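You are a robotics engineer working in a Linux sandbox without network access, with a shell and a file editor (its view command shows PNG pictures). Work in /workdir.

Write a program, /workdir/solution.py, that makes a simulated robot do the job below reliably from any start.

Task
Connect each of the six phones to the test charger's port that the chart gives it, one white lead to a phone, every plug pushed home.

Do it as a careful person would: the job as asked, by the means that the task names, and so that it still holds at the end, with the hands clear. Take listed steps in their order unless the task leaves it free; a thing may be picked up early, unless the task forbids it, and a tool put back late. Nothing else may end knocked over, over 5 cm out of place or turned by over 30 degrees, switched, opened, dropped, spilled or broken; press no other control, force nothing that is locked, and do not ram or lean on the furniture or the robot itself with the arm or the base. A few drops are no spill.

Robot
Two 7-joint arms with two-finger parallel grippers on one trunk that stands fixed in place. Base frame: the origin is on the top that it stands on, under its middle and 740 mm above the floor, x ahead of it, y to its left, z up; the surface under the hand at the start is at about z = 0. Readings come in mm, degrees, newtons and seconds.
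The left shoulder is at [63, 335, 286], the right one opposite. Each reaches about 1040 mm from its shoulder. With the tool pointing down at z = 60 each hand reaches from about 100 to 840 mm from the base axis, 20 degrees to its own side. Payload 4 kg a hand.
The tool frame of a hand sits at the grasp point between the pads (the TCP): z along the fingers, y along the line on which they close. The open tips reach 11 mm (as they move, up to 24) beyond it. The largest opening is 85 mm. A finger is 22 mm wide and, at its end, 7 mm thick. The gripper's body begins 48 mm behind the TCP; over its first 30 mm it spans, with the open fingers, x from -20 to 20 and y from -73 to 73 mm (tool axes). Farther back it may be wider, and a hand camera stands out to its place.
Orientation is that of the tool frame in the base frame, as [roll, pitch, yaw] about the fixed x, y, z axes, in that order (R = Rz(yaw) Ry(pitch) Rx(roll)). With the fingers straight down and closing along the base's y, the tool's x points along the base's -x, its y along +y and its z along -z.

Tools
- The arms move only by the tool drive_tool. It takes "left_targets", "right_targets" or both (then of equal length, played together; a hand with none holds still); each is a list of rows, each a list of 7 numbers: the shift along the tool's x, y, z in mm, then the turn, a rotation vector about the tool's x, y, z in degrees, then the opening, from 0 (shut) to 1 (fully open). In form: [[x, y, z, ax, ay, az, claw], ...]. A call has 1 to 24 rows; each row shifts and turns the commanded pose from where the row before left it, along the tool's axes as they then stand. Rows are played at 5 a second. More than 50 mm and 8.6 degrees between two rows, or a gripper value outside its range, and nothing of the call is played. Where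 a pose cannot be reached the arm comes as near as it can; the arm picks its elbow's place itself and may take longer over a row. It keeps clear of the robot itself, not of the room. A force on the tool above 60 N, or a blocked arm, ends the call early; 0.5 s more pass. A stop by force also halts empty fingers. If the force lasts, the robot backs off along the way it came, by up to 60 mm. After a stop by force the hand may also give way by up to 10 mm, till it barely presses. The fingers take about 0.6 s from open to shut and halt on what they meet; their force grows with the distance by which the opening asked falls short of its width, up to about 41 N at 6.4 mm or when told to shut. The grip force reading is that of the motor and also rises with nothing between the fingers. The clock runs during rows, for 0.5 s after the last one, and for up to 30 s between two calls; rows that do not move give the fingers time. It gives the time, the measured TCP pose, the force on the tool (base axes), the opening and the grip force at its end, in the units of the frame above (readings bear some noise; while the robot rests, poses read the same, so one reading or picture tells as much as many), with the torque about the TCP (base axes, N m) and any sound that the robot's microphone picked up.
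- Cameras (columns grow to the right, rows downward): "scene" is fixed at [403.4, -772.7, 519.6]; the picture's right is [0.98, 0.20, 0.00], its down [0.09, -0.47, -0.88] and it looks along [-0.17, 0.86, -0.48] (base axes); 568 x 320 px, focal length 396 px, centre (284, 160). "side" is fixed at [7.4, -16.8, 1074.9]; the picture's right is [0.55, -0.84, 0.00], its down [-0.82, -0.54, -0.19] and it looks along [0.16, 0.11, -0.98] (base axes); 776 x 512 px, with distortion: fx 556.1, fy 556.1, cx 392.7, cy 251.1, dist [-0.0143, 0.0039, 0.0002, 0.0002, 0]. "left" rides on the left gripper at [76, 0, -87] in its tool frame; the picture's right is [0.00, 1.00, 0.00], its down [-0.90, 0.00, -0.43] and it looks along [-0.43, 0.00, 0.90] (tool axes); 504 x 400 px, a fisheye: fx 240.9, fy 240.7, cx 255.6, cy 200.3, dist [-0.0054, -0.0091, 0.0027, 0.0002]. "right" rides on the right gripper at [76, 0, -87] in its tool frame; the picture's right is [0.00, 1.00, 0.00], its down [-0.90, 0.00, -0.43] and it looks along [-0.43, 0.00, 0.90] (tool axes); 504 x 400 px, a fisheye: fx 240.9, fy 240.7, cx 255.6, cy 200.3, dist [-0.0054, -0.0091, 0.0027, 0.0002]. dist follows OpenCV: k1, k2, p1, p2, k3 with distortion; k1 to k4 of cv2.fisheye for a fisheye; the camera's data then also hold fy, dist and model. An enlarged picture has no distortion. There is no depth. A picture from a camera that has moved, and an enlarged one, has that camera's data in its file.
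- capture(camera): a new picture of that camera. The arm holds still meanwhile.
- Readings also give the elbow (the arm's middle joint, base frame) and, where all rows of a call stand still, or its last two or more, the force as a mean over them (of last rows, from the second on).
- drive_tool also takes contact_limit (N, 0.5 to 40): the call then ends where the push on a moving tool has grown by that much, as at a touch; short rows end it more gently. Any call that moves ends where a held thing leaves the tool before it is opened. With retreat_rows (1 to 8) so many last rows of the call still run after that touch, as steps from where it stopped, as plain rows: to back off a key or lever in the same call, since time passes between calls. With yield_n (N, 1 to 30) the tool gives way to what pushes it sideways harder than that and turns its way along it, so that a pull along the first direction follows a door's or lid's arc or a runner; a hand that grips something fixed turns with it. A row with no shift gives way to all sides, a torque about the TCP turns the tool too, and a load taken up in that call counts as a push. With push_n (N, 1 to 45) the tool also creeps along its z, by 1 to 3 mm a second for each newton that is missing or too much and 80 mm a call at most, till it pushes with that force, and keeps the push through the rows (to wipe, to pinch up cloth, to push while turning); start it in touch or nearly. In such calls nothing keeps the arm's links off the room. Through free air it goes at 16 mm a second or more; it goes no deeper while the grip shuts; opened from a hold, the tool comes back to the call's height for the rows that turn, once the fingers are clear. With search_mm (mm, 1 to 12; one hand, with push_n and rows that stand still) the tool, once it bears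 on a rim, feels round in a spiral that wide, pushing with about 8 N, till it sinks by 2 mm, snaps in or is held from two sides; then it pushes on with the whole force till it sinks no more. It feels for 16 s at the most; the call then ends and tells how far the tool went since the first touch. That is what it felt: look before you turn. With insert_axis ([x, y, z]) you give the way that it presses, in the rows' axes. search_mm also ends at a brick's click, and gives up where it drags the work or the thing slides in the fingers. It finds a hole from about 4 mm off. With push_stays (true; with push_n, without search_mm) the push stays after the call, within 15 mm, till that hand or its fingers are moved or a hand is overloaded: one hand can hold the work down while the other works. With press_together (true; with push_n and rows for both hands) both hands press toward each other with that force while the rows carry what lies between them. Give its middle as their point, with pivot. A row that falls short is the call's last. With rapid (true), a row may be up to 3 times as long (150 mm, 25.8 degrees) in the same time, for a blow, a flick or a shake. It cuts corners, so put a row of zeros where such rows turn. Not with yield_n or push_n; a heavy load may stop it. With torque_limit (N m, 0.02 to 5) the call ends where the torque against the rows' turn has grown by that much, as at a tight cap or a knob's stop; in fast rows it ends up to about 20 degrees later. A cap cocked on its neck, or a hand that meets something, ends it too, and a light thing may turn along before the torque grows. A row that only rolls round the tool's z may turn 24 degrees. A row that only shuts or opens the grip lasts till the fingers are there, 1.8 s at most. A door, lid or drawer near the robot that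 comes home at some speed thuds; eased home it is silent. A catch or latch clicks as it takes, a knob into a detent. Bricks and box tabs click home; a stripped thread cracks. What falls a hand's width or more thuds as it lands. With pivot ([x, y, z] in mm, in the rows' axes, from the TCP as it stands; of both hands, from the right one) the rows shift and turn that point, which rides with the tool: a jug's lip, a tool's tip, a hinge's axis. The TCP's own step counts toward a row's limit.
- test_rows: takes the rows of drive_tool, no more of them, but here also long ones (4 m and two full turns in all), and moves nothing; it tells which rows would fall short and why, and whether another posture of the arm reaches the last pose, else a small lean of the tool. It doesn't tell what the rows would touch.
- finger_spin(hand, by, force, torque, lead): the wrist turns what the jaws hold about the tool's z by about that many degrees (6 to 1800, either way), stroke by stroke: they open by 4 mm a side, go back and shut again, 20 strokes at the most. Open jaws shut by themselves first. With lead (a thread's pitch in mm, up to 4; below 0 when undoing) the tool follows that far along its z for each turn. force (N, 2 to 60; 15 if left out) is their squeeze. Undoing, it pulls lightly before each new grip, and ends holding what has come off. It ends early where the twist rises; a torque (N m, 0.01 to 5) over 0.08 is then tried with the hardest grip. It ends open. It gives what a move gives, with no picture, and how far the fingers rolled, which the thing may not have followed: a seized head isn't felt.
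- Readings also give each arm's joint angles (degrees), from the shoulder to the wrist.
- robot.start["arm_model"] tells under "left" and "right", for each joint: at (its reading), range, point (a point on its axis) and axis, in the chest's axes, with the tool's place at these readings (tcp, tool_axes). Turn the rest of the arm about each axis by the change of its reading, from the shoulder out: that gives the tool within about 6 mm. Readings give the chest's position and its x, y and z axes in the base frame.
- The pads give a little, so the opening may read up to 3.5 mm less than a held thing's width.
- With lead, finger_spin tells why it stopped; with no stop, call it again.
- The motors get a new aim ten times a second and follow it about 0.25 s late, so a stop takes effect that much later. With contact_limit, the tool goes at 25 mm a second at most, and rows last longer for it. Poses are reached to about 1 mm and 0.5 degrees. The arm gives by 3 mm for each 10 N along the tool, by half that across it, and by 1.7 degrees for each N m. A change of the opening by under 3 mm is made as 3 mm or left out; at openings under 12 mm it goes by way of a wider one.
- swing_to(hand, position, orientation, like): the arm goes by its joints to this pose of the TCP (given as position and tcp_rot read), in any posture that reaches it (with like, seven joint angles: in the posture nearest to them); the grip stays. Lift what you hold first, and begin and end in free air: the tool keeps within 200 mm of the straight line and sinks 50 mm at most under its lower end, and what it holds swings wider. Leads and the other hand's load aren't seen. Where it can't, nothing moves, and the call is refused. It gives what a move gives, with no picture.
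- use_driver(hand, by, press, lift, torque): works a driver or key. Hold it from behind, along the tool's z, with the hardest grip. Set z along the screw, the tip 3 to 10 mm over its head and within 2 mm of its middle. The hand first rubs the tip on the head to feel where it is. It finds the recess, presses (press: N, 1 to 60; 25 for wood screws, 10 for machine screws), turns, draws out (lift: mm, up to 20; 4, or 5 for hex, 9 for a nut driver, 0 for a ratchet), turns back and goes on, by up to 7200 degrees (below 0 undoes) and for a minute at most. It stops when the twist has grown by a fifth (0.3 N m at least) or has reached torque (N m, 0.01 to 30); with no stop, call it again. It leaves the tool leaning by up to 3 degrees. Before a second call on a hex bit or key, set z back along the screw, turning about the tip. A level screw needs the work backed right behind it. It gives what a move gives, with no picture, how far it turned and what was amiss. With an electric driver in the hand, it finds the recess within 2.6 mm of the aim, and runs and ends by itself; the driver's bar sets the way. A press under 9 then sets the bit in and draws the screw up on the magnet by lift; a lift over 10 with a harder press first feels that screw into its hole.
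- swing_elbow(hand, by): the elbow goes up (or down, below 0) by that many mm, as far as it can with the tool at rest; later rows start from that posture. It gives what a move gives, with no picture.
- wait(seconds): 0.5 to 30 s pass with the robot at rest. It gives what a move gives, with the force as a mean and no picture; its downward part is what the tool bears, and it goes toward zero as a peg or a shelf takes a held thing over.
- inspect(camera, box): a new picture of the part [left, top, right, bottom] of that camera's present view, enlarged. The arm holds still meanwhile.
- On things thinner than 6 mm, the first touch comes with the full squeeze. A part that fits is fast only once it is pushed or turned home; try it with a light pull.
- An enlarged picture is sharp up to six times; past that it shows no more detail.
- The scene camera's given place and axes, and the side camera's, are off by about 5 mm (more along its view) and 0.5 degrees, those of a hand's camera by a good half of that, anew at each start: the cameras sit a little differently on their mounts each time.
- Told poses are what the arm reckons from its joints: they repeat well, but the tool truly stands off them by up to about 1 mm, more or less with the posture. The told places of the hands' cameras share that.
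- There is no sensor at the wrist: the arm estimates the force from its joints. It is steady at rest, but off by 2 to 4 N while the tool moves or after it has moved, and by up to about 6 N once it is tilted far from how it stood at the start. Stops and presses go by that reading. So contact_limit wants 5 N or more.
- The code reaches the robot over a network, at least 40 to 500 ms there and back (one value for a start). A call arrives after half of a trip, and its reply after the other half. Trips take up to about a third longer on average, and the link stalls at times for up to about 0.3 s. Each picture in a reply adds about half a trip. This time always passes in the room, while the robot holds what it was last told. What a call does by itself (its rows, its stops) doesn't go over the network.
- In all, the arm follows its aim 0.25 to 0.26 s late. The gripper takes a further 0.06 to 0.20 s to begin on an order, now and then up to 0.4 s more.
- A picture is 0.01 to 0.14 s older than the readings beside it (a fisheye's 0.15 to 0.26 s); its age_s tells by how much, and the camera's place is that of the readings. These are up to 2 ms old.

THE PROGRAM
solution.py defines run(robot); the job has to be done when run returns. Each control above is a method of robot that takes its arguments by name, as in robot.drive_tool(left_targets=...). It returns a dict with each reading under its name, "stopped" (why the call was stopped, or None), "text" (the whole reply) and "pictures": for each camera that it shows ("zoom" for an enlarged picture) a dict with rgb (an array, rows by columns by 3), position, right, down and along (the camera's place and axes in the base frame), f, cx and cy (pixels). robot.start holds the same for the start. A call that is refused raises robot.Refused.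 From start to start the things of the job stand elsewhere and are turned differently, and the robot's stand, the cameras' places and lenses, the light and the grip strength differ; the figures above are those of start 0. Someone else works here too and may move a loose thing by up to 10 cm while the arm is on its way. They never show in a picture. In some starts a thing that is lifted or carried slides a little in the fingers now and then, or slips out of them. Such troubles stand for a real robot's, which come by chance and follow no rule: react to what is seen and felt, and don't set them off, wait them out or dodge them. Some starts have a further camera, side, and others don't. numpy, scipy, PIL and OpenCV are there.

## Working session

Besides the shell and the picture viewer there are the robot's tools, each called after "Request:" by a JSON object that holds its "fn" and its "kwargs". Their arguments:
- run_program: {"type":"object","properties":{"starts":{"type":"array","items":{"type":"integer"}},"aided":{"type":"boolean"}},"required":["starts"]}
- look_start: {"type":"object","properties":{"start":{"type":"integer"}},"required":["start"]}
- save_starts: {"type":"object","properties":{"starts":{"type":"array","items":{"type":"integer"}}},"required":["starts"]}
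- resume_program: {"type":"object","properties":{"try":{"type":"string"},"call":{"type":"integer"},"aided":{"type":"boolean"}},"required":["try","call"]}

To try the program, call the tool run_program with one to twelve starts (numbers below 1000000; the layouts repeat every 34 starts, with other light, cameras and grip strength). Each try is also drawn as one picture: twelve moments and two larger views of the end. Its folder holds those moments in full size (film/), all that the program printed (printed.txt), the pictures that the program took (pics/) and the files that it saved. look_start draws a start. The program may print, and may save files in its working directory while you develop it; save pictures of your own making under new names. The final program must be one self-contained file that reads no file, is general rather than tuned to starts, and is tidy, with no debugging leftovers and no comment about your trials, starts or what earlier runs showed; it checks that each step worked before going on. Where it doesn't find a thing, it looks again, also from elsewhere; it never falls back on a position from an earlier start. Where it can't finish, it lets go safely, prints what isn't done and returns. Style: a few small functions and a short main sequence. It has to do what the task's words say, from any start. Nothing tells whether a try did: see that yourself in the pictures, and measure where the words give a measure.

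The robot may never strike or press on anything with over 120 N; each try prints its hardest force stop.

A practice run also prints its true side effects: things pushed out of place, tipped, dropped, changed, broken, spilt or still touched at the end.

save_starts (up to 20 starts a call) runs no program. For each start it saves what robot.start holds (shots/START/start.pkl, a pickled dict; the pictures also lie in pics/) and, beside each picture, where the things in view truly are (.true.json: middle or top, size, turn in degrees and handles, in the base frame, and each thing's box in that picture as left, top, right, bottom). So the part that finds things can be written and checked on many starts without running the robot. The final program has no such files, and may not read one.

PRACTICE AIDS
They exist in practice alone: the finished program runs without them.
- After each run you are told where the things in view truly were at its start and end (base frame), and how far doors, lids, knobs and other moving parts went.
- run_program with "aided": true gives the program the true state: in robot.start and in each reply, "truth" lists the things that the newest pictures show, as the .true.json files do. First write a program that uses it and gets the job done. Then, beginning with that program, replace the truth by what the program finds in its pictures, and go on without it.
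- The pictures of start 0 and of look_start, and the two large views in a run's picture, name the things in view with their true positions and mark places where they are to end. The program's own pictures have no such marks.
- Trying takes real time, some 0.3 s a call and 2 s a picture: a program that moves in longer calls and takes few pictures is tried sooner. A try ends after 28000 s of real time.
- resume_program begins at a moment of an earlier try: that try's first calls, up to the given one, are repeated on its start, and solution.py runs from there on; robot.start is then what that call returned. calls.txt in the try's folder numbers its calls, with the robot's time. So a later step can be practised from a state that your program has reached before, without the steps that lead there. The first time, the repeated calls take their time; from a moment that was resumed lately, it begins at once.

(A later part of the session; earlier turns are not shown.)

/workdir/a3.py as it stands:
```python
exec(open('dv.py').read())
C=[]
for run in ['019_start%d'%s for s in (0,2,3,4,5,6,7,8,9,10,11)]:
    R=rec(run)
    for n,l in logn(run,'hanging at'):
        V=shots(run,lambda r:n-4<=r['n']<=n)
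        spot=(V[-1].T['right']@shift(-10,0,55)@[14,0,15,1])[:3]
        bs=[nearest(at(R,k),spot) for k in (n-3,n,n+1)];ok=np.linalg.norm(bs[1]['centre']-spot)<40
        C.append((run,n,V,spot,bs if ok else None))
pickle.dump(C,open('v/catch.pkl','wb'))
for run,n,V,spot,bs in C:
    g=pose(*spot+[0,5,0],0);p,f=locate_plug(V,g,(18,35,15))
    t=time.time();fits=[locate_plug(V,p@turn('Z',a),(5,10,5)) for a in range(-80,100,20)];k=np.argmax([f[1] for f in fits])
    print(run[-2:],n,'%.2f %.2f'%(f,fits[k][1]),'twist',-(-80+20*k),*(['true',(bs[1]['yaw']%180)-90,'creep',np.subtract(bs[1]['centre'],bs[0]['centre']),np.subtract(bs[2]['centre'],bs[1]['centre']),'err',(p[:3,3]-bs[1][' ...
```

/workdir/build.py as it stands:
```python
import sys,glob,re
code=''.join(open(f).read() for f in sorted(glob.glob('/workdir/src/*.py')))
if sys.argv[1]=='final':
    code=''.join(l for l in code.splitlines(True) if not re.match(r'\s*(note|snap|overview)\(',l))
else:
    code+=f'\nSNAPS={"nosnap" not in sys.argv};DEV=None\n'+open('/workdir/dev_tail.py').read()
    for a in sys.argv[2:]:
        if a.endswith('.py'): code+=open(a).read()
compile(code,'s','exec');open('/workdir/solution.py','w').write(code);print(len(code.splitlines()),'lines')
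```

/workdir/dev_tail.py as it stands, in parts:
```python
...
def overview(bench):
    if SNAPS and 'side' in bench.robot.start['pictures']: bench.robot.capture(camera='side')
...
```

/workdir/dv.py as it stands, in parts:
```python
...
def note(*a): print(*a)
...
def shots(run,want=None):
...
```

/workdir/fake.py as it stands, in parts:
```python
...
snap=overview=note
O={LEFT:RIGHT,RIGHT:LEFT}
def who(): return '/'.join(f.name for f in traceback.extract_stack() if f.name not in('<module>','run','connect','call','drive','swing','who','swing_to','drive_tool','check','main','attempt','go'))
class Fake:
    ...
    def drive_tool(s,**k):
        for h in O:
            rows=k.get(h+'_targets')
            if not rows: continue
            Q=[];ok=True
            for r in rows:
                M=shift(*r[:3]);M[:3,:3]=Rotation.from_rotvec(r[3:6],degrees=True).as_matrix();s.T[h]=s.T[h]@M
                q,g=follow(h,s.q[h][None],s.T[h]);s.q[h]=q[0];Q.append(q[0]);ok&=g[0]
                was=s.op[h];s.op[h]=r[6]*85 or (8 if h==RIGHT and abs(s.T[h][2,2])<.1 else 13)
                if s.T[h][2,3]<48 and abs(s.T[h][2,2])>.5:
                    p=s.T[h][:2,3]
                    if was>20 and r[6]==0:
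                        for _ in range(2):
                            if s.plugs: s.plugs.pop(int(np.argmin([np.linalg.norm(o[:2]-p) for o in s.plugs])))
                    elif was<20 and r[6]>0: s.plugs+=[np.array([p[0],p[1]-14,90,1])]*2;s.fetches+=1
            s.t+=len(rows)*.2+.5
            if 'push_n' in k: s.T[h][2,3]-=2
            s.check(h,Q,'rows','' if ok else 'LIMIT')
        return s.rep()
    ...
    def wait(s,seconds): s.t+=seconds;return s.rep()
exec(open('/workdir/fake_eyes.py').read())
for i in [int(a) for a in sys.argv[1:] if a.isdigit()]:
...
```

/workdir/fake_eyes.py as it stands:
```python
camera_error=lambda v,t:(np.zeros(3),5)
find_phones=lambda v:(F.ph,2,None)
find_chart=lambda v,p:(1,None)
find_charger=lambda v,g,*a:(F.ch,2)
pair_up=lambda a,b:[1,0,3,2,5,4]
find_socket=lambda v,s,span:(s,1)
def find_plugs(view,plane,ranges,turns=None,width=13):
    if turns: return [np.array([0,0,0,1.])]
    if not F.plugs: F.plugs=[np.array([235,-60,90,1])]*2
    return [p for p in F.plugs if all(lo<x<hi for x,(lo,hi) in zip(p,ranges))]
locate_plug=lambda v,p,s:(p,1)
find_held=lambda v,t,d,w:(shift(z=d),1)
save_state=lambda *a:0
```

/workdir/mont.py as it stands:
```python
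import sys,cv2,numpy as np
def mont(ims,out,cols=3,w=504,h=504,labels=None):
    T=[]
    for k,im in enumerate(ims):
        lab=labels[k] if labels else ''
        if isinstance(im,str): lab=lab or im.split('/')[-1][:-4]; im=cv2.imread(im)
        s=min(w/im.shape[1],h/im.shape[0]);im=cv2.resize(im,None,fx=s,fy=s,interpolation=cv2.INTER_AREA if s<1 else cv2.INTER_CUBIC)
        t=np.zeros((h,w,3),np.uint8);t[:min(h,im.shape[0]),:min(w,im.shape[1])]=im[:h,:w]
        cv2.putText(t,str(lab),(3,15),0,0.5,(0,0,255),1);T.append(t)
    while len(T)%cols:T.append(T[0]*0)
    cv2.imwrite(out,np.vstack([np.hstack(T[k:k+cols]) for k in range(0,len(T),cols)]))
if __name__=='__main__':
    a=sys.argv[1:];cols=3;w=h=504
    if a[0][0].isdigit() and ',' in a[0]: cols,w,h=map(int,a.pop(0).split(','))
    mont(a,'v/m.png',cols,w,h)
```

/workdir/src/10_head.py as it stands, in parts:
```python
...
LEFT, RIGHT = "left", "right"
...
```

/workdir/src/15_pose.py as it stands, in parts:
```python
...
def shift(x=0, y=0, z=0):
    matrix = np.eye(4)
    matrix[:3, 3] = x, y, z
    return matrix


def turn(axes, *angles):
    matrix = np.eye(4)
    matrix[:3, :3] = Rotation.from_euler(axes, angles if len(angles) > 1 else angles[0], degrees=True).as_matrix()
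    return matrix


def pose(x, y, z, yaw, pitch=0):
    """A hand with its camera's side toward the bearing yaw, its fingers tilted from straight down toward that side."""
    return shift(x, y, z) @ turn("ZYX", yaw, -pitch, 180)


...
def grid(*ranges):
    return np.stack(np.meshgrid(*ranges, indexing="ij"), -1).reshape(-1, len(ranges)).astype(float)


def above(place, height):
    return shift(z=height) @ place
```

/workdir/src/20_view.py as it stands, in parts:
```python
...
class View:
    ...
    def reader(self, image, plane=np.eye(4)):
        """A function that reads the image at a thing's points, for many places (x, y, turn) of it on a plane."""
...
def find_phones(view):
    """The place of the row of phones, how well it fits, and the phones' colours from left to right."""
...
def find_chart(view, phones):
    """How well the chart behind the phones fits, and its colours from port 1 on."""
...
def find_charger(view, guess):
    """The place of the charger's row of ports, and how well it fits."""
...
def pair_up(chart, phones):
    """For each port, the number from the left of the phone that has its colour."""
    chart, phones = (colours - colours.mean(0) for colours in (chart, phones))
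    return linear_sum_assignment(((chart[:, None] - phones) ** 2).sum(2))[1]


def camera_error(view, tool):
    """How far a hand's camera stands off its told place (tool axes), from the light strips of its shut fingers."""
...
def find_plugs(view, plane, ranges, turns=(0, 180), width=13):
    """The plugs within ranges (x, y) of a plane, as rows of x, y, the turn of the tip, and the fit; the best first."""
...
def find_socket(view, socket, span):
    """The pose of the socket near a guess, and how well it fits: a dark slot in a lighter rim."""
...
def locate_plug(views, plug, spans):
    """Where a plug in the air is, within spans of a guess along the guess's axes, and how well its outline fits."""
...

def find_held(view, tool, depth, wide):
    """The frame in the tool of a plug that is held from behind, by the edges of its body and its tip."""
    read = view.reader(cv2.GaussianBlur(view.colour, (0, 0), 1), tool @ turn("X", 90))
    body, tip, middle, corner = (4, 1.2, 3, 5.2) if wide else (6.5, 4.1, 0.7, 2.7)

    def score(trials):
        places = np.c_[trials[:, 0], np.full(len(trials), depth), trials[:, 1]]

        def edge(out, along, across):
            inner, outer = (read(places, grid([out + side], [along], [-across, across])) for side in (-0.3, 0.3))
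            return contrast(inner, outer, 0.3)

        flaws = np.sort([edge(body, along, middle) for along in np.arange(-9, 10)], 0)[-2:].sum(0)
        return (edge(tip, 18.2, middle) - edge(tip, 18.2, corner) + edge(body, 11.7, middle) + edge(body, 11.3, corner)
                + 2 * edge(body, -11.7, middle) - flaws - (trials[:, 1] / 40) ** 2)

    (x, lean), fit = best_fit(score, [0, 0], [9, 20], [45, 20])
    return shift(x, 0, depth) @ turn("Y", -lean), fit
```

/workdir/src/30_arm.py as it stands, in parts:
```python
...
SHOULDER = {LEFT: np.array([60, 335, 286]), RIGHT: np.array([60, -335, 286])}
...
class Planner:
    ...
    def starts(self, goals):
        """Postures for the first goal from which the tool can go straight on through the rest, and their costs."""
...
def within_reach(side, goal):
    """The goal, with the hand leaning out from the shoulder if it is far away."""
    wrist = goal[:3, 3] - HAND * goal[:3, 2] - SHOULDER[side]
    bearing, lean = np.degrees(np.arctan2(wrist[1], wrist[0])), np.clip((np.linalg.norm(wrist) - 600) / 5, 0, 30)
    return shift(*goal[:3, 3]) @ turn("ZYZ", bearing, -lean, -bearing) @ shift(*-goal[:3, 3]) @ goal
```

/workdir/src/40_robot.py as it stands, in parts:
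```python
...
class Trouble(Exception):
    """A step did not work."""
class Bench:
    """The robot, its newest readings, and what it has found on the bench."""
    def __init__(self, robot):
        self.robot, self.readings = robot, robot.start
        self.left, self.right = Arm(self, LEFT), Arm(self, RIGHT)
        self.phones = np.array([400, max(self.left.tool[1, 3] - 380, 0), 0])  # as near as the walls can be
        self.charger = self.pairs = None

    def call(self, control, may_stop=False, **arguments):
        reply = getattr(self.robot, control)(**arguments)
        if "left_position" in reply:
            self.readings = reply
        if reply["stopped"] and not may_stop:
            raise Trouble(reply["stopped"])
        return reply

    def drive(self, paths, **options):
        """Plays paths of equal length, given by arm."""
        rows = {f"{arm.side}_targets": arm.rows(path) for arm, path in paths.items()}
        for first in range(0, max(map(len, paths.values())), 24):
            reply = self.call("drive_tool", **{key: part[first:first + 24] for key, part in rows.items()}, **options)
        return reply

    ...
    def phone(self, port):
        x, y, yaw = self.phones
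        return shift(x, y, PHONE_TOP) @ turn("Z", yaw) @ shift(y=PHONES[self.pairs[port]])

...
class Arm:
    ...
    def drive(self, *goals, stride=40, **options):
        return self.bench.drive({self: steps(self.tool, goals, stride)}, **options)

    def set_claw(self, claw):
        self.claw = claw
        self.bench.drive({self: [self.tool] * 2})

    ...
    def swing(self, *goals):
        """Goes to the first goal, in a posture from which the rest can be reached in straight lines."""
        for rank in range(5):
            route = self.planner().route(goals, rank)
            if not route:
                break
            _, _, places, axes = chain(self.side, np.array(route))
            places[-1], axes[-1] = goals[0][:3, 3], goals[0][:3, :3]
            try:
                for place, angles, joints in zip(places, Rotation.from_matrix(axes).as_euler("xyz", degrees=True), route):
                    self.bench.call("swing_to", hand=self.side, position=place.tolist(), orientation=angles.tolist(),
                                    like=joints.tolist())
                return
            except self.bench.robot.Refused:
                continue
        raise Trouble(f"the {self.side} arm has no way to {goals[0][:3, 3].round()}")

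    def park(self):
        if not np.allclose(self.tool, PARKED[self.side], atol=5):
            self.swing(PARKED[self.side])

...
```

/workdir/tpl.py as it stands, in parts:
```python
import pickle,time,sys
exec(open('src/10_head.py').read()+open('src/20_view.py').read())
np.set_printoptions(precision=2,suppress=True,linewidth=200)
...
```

View /workdir/v/m.png

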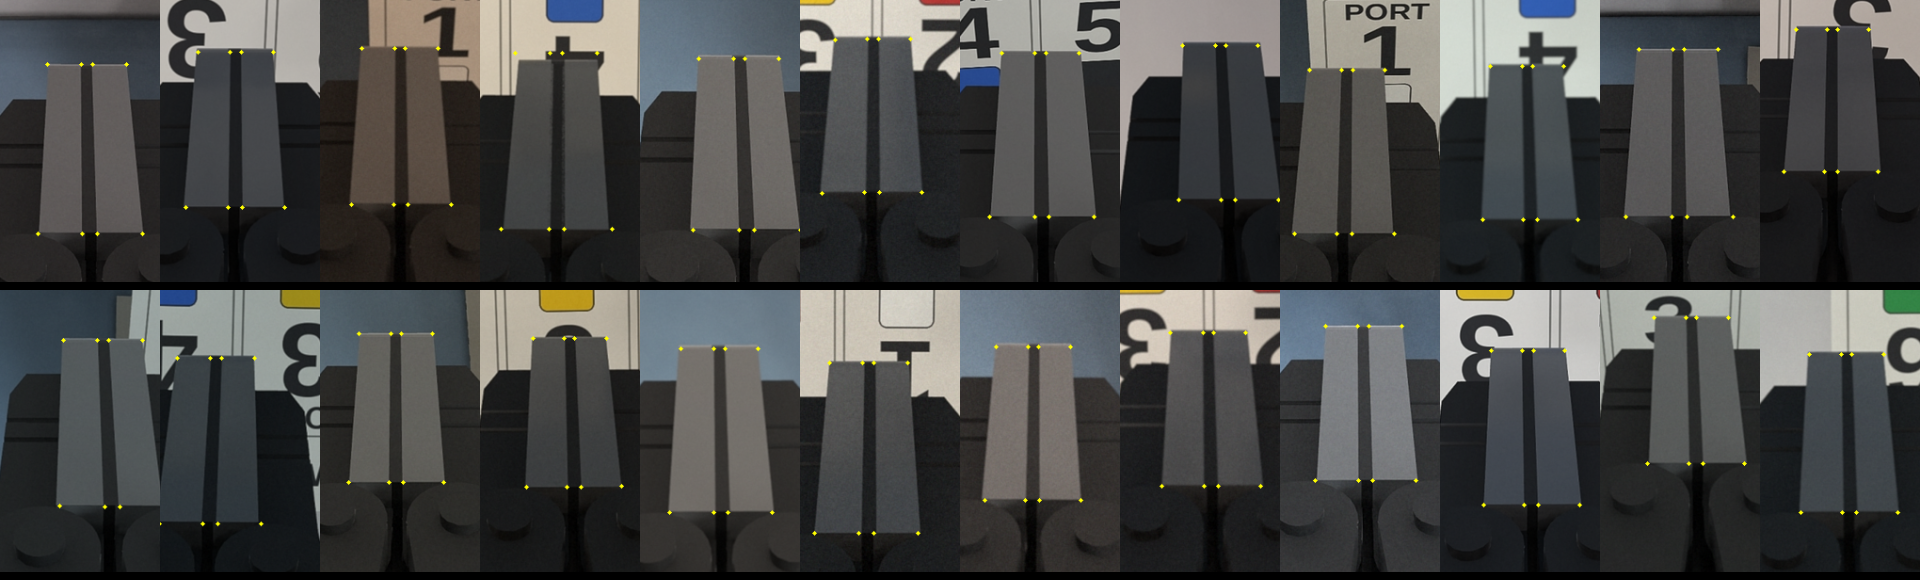

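```bash
cd /workdir && cp -r src src_019 && cat > src/50_job.py <<'E'


# ---------------------------------------------------------------- finding the way about

LANE = 265  # the x of the free strip before the charger, where the hands meet
DEPOT = [235, 40, 90]  # where a lead is laid down for the right hand: x, y and the turn of its plug


def survey(bench):
    """Finds the phones, the charger, and which phone the chart gives each port."""
    bench.left.park()
    y = 100
    for other in (100, 0, 200, 250, 50):
        bench.right.swing(pose(330, y, 300, 180, -42))
        view = bench.right.look()
        phones, phones_fit, colours = find_phones(view)
        chart_fit, chart = find_chart(view, phones)
        charger, charger_fit = find_charger(view, phones - [100, 0, 0])
        note("survey", phones, phones_fit, chart_fit, charger, charger_fit)
        middle = min(phones[1], 250)
        if abs(middle - y) < 60 and phones_fit > 1.3 and chart_fit > 0.6 and charger_fit > 1.1:
            bench.phones, bench.charger = phones, charger
            bench.pairs = bench.pairs or list(pair_up(chart, colours))
            return
        y = middle if abs(middle - y) >= 60 else other
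    raise Trouble("the phones, the chart and the charger were not all found")


def lookouts(bench):
    """Arms and poses from which the table is searched for leads."""
    left, right, y = bench.left, bench.right, bench.phones[1]
    return [(right, pose(230, y - 190, 220, -90)), (right, pose(230, min(y + 190, 260), 220, 90)),
            (left, pose(280, y + 190, 260, 0)), (right, pose(260, min(y, 200), 260, 0)),
            (right, pose(330, -150, 260, -90, 10)), (left, pose(300, y + 130, 260, -90, -25))]


def calibrate(arm):
    """Corrects the place of a hand's camera, by a look at its shut fingers over the bare table."""
    arm.swing(next(spot for owner, spot in lookouts(arm.bench) if owner is arm))
    arm.set_claw(0)
    error, fit = camera_error(arm.look([196, 195, 316, 315]), arm.tool)
    note("calibrate", arm.side, error, fit)
    if fit > 3:
        arm.mount = shift(*error) @ arm.mount


def loose_plugs(bench, view, reach):
    """The plugs on the table near the middle of a view, as rows of x, y, the turn of the tip, and a rank.

    A finished cord bows to the left, away from the free sockets, if the phone gets the plug that lay to the left of
    its twin.  Such plugs have the lowest rank; plugs that the fingers have missed before have the highest.
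    """
    x, y = view.position[:2]
    ranges = (max(x - reach, 20), min(x + reach, bench.phones[0] + 30)), (y - reach, y + reach)
    plugs = find_plugs(view, shift(z=4), ranges)
    for plug in plugs:
        twin = (shift(*plug[:2]) @ turn("Z", plug[2]) @ [0, -42, 0, 1])[:2]
        plug[3] = 2 * sum(np.linalg.norm(plug[:2] - missed) < 15 for missed in bench.missed)
        plug[3] += not any(alike(other, [*twin, plug[2]], 8, 12) for other in plugs)
    return plugs


def alike(plug, other, distance, angle):
    return np.linalg.norm(plug[:2] - other[:2]) < distance and abs((plug[2] - other[2] + 180) % 360 - 180) < angle


def search(arm, spot, reach=300):
    """The loose plugs that a hand sees from a pose."""
    arm.other.park()
    arm.set_claw(1)
    arm.swing(spot)
    plugs = loose_plugs(arm.bench, arm.look(), reach)
    note("plugs", arm.side, plugs)
    arm.bench.left.park()
    return plugs


# ---------------------------------------------------------------- taking a lead from the table

WIDE, THICK = 13, 8  # a plug's body
AJAR = 0.38  # an opening that leaves some room on either side of a plug


def grasp(arm, *widths):
    """Shuts the fingers.  Unless they meet one of these widths, they open again and the hand backs off."""
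    arm.set_claw(0)
    note("closed", arm.side, arm.read("opening"))
    if any(-1.1 < arm.read("opening") - width < 0.7 for width in widths):
        return True
    arm.set_claw(AJAR)
    arm.drive(arm.tool @ shift(z=-60))
    return False


def lift_path(arm, plug, ahead=14, flip=0, tilt=0, skew=0):
    """Down to a plug and up with it.  The grip lies ahead of its middle; flip and skew turn the hand, tilt leans it."""
    grip = (shift(*plug[:2]) @ pose(0, 0, 0, plug[2] + 180) @ shift(-ahead) @ turn("ZY", flip + skew, tilt)
            @ shift(11 * np.sign(tilt), 0, -24.3))
    inward = np.clip([LANE, SHOULDER[arm.side][1] * 0.4 + 115] - grip[:2, 3], -120, 120)
    return [above(grip, 60), grip, above(grip, 100), within_reach(arm.side, shift(*inward, 380) @ grip)]


def lay_path(arm, style):
    """Down with a hanging lead, so that its cord trails behind its plug, and up again."""
    down = above(lift_path(arm, DEPOT, *style[:3])[1], 2 if style else 22)
    return [within_reach(arm.side, shift(0, -200, 390) @ down), shift(0, -50, 40) @ down, down, above(down, 100)]


def easiest(arm, plugs, styles):
    """The plug and the style of grip with the lowest rank that leave the arm most room, or None."""
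    planner = arm.planner()
    ways = [(min(planner.starts(lift_path(arm, plug, *style))[1], default=np.inf) + np.abs(style[2:]).sum()
             + 500 * plug[3], plug, style) for style in styles for plug in plugs]
    cost, *way = min(ways, key=lambda way: way[0], default=[np.inf])
    return way if cost < np.inf else None


def pick(arm, plug, style):
    """Lifts a lead clear of the table by a plug.  The fingers land where the table is bare, and slide up to it."""
    arm.set_claw(AJAR)
    arm.swing(*lift_path(arm, plug, *style))
    view = arm.look()
    near = [other for other in loose_plugs(arm.bench, view, 150) if alike(other, plug, 15, 25)]
    note("pick", plug, near, style, *([run_up(view, near[0])] if near else []))
    arm.bench.missed.append(plug[:2])
    if not near:
        raise Trouble("the plug is no longer there")
    _, grip, *lift = lift_path(arm, near[0], *style)
    landing = grip if style else shift(*run_up(view, near[0])) @ grip
    arm.claw = AJAR if style else 0.26
    arm.drive(above(landing, 15))
    arm.drive(landing, grip, stride=8)
    if not grasp(arm, WIDE, THICK):
        raise Trouble("the fingers did not get the plug")
    arm.bench.missed.pop()
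    arm.drive(*lift)


def lay_down(arm, style=()):
    arm.other.park()
    path = lay_path(arm, style)
    arm.swing(*path)
    arm.drive(*path[1:-1])
    arm.set_claw(AJAR)
    arm.drive(path[-1])


def fetch(bench, plugs):
    """Brings a lead that the right hand cannot take as it lies to where it can."""
    for arm in (bench.left, bench.right):
        arm.other.park()
        styles = [(*style, skew) for style in grid([0], [0, 180], [0, 20, -20, 35, -35])
                  if len(arm.planner().starts(lay_path(arm, tuple(style)))[0]) for skew in (0, 35, -35)]
        if way := easiest(arm, plugs, styles):
            pick(arm, *way)
            return lay_down(arm, way[1])
    raise Trouble("no lead was found within reach")


def take_lead(bench, port):
    """Leaves a lead hanging from the right hand, which holds one plug across its front."""
    right, plugs = bench.right, []
    for count, (arm, spot) in enumerate(lookouts(bench), 1):
        plugs += search(arm, spot)
        way = easiest(right, plugs, [()])
        if way and way[0][3] == 0 or count >= 3 and any(plug[3] < 2 for plug in plugs):
            break
    if not way or way[0][3] >= 4:
        fetch(bench, plugs)
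        way = easiest(right, search(right, pose(DEPOT[0], DEPOT[1] + 70, 160, -90), 90), [()])
    if not way:
        raise Trouble("the lead did not come to lie within reach")
    pick(right, *way)


# ---------------------------------------------------------------- from hand to hand

BEHIND = 23  # how far behind a plug's middle the left hand takes it
SEATED = 12  # how high a plug's middle stands over its socket when it is home
FINGERS = [196, 160, 316, 280]  # the part of a hand camera's picture that shows what lies between the fingers


def seated(arm, socket, yaw):
    """The pose in which the left hand has its plug home in a socket."""
    return socket @ pose(0, 0, SEATED + BEHIND, yaw if arm.read("opening") > 10.5 else -90)


def take_over(bench, plug, *then):
    """The left hand takes the plug that the right hand holds, from behind; the cord slips in between its fingers."""
    left, right = bench.left, bench.right
    left.swing(plug @ shift(25, 0, -70 - BEHIND), plug @ shift(z=-BEHIND), *then)
    left.set_claw(0.42)
    seen, fit = locate_plug([left.look(FINGERS), right.look(FINGERS)], plug, (9, 10, 9))
    note("held by right", (np.linalg.inv(plug) @ seen)[:3, 3], fit)
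    if fit > 0.3:
        plug = seen
    left.drive(*[plug @ shift(x, 0, z - BEHIND) for x, z in ((25, -70), (25, -20), (12, -6), (0, 0))], stride=20)
    if not grasp(left, WIDE, THICK):
        raise Trouble("the left hand did not get the plug")
    right.set_claw(AJAR)


def pass_first_plug(bench, port):
    right = bench.right
    give = pose(LANE, 160, 455, 90, 60) @ shift(-14, 0, -20)
    if not np.allclose(right.tool, give, atol=5):
        bench.left.park()
        right.swing(give, give @ shift(z=-90))
    take_over(bench, right.tool @ shift(14, 0, 20) @ turn("YZ", -90, 180))
    right.drive(give @ shift(z=-90))


def catch_second_plug(bench, port):
    """Lets the lead hang from the left hand, turns it till its lower plug is square, and takes that with the right."""
    left, right = bench.left, bench.right
    home = seated(left, bench.phone(port), 0)
    spot = np.array([LANE, min(bench.phone(port)[1, 3], bench.port(port)[1, 3]) - 40, 125])
    grip = pose(*spot, 90, 90) @ shift(-14, 0, -15)
    looks = [grip @ shift(45, 60, -60), grip @ shift(10, 0, -55)]
    yaw = 0
    for _ in range(3):
        right.swing(pose(LANE + 60, min(spot[1], 160) - 200, 260, 90, 90), *looks, grip, grip @ shift(z=-180))
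        hang = shift(*spot) @ turn("Z", yaw) @ shift(*-home[:3, 3]) @ home @ shift(40, 0, -345)
        left.swing(within_reach(LEFT, hang), shift(-60, 0, 60) @ home, above(home, 30), home)
        right.claw, views = 1, []
        for look, settling in zip(looks, (4, 0.5)):
            right.drive(look)
            bench.call("wait", seconds=settling)
            views.append(right.look([156, 120, 356, 320]))
        plug, twist, fit = locate_hanging(views, pose(*spot + [0, 5, 0], 0))
        note("hanging at", plug[:3, 3] - spot, twist, fit)
        if fit > 0.4 and abs(twist) < 30:
            right.claw = AJAR
            right.drive(*[shift(*plug[:3, 3] - spot) @ grip @ shift(z=z) for z in (-45, 0)], stride=20)
            if grasp(right, THICK):
                return
        yaw = (yaw - twist + 90) % 180 - 90
        right.drive(looks[1] @ shift(z=-60))
    raise Trouble("the hanging plug was not caught")


def pass_second_plug(bench, port):
    right = bench.right
    home = bench.port(port) @ pose(0, 0, SEATED + BEHIND, 180)
    take_over(bench, pose(*(right.tool @ [14, 0, 15, 1])[:3], 180), above(home, 70), home)
    right.drive(right.tool @ shift(z=-180))


# ---------------------------------------------------------------- plugging in

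TIP = 7  # the length of a plug's tip


def touch(arm, home):
    """Lowers the plug till it bears on something; returns how high over home the hand then is."""
    arm.drive(above(home, TIP - 6), contact_limit=6, may_stop=True)
    return arm.tool[2, 3] - home[2, 3]


def aim(arm, socket, yaw):
    """The pose that puts the held plug home, from a look at both, and a touch beside the socket for the plug's length."""
    arm.drive(above(seated(arm, socket, yaw), 30))
    view, tool = arm.look([214, 178, 298, 262]), arm.tool
    socket, fit = find_socket(view, socket, 12)
    note("socket", socket[:3, 3], fit)
    if fit < 0.6:
        raise Trouble("the socket was not seen")

    def home(depth):
        held, fit = find_held(view, tool, depth, arm.read("opening") > 10.5)
        note("held", depth, held[0, 3], np.degrees(held[0, 2]), fit)
        return seated(arm, socket, yaw) @ shift(z=BEHIND) @ np.linalg.inv(held)

    beside = socket @ shift(y=-15) @ np.linalg.inv(socket) @ home(BEHIND)
    arm.drive(above(beside, TIP + 8))
    return home(BEHIND + touch(arm, beside) - TIP)


def plug_in(arm, socket, yaw):
    """Pushes the left hand's plug home, and lets go of it."""
    home = aim(arm, socket, yaw)
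    arm.drive(above(arm.tool, 2), shift(*12 * socket[:3, 1]) @ above(home, TIP + 2), stride=10)  # brushes cords aside
    for error in (0, 1.5, -1.5, 3, -3):
        there = shift(*error * socket[:3, 0]) @ home
        arm.drive(above(arm.tool, max(home[2, 3] + TIP + 2 - arm.tool[2, 3], 0)), above(there, TIP + 2), stride=10)
        height = touch(arm, there)
        note("touch", error, (np.linalg.inv(home) @ arm.tool)[:3, 3])
        if height < TIP - 0.7:
            break
    for force in (14, 20, 26, 32, 38) if height < TIP - 0.7 else ():
        reply = arm.bench.drive({arm: [arm.tool] * 4}, push_n=force, may_stop=True)
        note("pushed", force, (np.linalg.inv(home) @ arm.tool)[:3, 3], "snap" in reply["text"], reply["stopped"])
        if "snap" in reply["text"]:
            return home
    snap(arm)
    arm.drive(above(home, 30))
    raise Trouble("the plug did not go home")


def let_go(arm, home):
    arm.set_claw(AJAR)
    arm.drive(above(home, 30), within_reach(LEFT, above(home, 120)))


def plug_phone(bench, port):
    left = bench.left
    left.drive(shift(-60, 0, 60) @ seated(left, bench.phone(port), 0))
    home = plug_in(left, bench.phone(port), 0)
    bench.plugged[port] = 1
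    let_go(left, home)


def plug_charger(bench, port):
    left = bench.left
    left.drive(above(seated(left, bench.port(port), 180), 70))
    charger, fit = find_charger(left.look(), bench.charger)
    note("charger", charger, fit)
    if fit > 1.2 and not alike(charger, bench.charger, 12, 5):
        bench.charger = charger
        left.drive(above(seated(left, bench.port(port), 180), 70))
    home = plug_in(left, bench.port(port), 180)
    bench.plugged[port] = 2
    let_go(left, home)
    overview(bench)


# ---------------------------------------------------------------- the job

def start_over(bench, port):
    """Lays down a lead that is in no socket yet, and looks at the bench anew."""
    left, right = bench.left, bench.right
    if left.holds and right.holds:
        left.drive(within_reach(LEFT, shift(*right.tool[:3, 3] + [40, 0, 345] - left.tool[:3, 3]) @ left.tool))
        right.set_claw(AJAR)
        right.drive(right.tool @ shift(z=-180))
    for arm in (left, right):
        if arm.holds:
            lay_down(arm)
    survey(bench)


def regain_second_plug(bench, port):
    raise Trouble("the second plug was lost")


def next_step(bench, port):
    """The step that follows from what the hands hold."""
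    left, right = bench.left.holds, bench.right.holds
    if bench.plugged[port]:
        return plug_charger if left else pass_second_plug if right else regain_second_plug
    if left:
        return plug_phone if right else catch_second_plug
    return pass_first_plug if right else take_lead


def connect(bench, port):
    failed = []
    while bench.plugged[port] < 2:
        step = next_step(bench, port)
        if not bench.plugged[port] and failed[-3:] == [step] * 3 and step is not take_lead:
            step = start_over
            failed.append(step)
        try:
            step(bench, port)
        except (Trouble, bench.robot.Refused) as trouble:
            print(f"Port {port + 1}: {trouble}")
            note("TROUBLE", port + 1, step.__name__, trouble)
            failed.append(step)
            if len(failed) > 12 or step is regain_second_plug:
                raise


def run(robot):
    bench = Bench(robot)
    survey(bench)
    calibrate(bench.left)
    calibrate(bench.right)
    note(save_state(bench, 0))
    for port in sorted(range(6), key=lambda port: -min(bench.port(port)[1, 3], bench.phone(port)[1, 3])):
        connect(bench, port)
    bench.left.park()
    bench.right.park()
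    note("ALL DONE")
E
python3 - <<'E'
s=open('src/40_robot.py').read()
s=s.replace('''        self.charger = self.pairs = None
''','''        self.charger = self.pairs = None
        self.plugged = [0] * 6  # for each port, how many plugs of its lead are home
        self.missed = []  # where the fingers have failed to get a plug
''')
s=s.replace('''        for rank in range(5):
            route''','''        if self.tool[2, 3] < 80:
            self.drive(above(self.tool, 80))
        for rank in range(5):
            route''')
open('src/40_robot.py','w').write(s)
s=open('src/20_view.py').read()
s=s.replace('''def find_held(''','''def locate_hanging(views, plug):
    """Where a hanging plug is, how far it is turned about the upright from a guess, and how well that fits."""
    plug = locate_plug(views, plug, (18, 35, 15))[0]
    fits = [(*locate_plug(views, plug @ turn("Z", -twist), (5, 10, 5)), twist) for twist in range(-84, 90, 12)]
    plug, fit, twist = max(fits, key=lambda fit: fit[1])
    return plug, twist, fit


def run_up(view, plug):
    """The way from a plug on the table to where the table ahead of it is bare enough for the fingers to land."""
    runs, read = np.arange(0, 40, 12), view.reader(view.white, shift(z=4))
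    seen = np.array([read(plug[None, :3], grid(np.arange(2, 27, 2) + run, [-18, -15, -12, 12, 15, 18], [0]))[0]
                     for run in runs])
    clutter = np.percentile(abs(seen - np.median(seen)), 92, axis=1)
    return turn("Z", plug[2])[:3, 0] * runs[np.argmin(clutter + runs / 150)]


def find_held(''')
open('src/20_view.py','w').write(s)
s=open('fake.py').read()
s=s.replace("            if 'push_n' in k: s.T[h][2,3]-=2\n","            if 'push_n' in k: s.T[h][2,3]-=5\n            if 'contact_limit' in k: s.touches=getattr(s,'touches',0)+1;s.T[h][2,3]+=6 if s.touches%2 else 4.7\n")
s=s.replace("s.op[h]=r[6]*85 or (8 if h==RIGHT and abs(s.T[h][2,2])<.1 else 13)","s.op[h]=r[6]*85 or (0 if was==85 or was==0 else 8 if h==RIGHT and abs(s.T[h][2,2])<.1 else 13)")
s=s.replace("s.plugs+=[np.array([p[0],p[1]-14,90,1])]*2","s.plugs+=[np.array([p[0],p[1],90+np.random.uniform(-40,40),1])]*2")
s=s.replace("elif was<20 and r[6]>0:","elif 5<was<20 and r[6]>0:").replace("'attempt','go'","'attempt','go','park'")
open('fake.py','w').write(s)
s=open('fake_eyes.py').read()
s=s.replace("[235,-60,90,1]","[235.,40,90,1]").replace("return [p for p","return [p.copy() for p")
s+="locate_hanging=lambda v,p:(p,0,1)\nrun_up=lambda v,p:np.zeros(3)\n"
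open('fake_eyes.py','w').write(s)
E
export OMP_NUM_THREADS=1 OPENBLAS_NUM_THREADS=1; python3 fake.py 3 -t & python3 fake.py 4 -t; wait
python3 - <<'E'
exec(open('dv.py').read())
class B: phones=[468,0];missed=[]
for run,ns in (('019_start2',[18,76,137,197]),('019_start9',[17,77]),('019_start1',[16])):
    for v in shots(run,ns):
        p=min(loose_plugs(B,v,150),key=lambda p:np.linalg.norm(p[:2]-v.T['right'][:2,3]));print(run,p,np.linalg.norm(run_up(v,p)))
E
```

```text
4 [472.  95.   0.] [377.  95.  -0.] 12 T 702 cpu 22 fetches 0
  3 take_lead/pick r swing room 87 (box0 ball24 at19) arm 5  [131. 247.  84.] [ 60.  58. -51.  73.  45.  69. 121.]
  3 take_lead/fetch/pick l swing room 12 (box7 ball24 at15) arm 587  [421. 637.  87.] [-50.  40.   3.  96. -27.  52. -55.]
3 [468. 394.   0.] [370. 402.  12.] 12 T 916 cpu 49 fetches 3
019_start2 [ 230.74 -114.37   92.89    1.  ] 0.0
019_start2 [ 374.66 -200.19  102.22    0.  ] 0.0
019_start2 [ 222.72  148.41 -102.67    1.  ] 0.0
019_start2 [238.47 149.27 -49.78   1.  ] 11.999999999999998
019_start9 [208.16 -90.81  72.89   1.  ] 0.0
019_start9 [190.87 -33.29 -96.89   1.  ] 12.000000000000002
019_start1 [196.03  36.45  91.56   1.  ] 0.0
```

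```bash
cd /workdir
python3 build.py dev
```

```text
1014 lines
```

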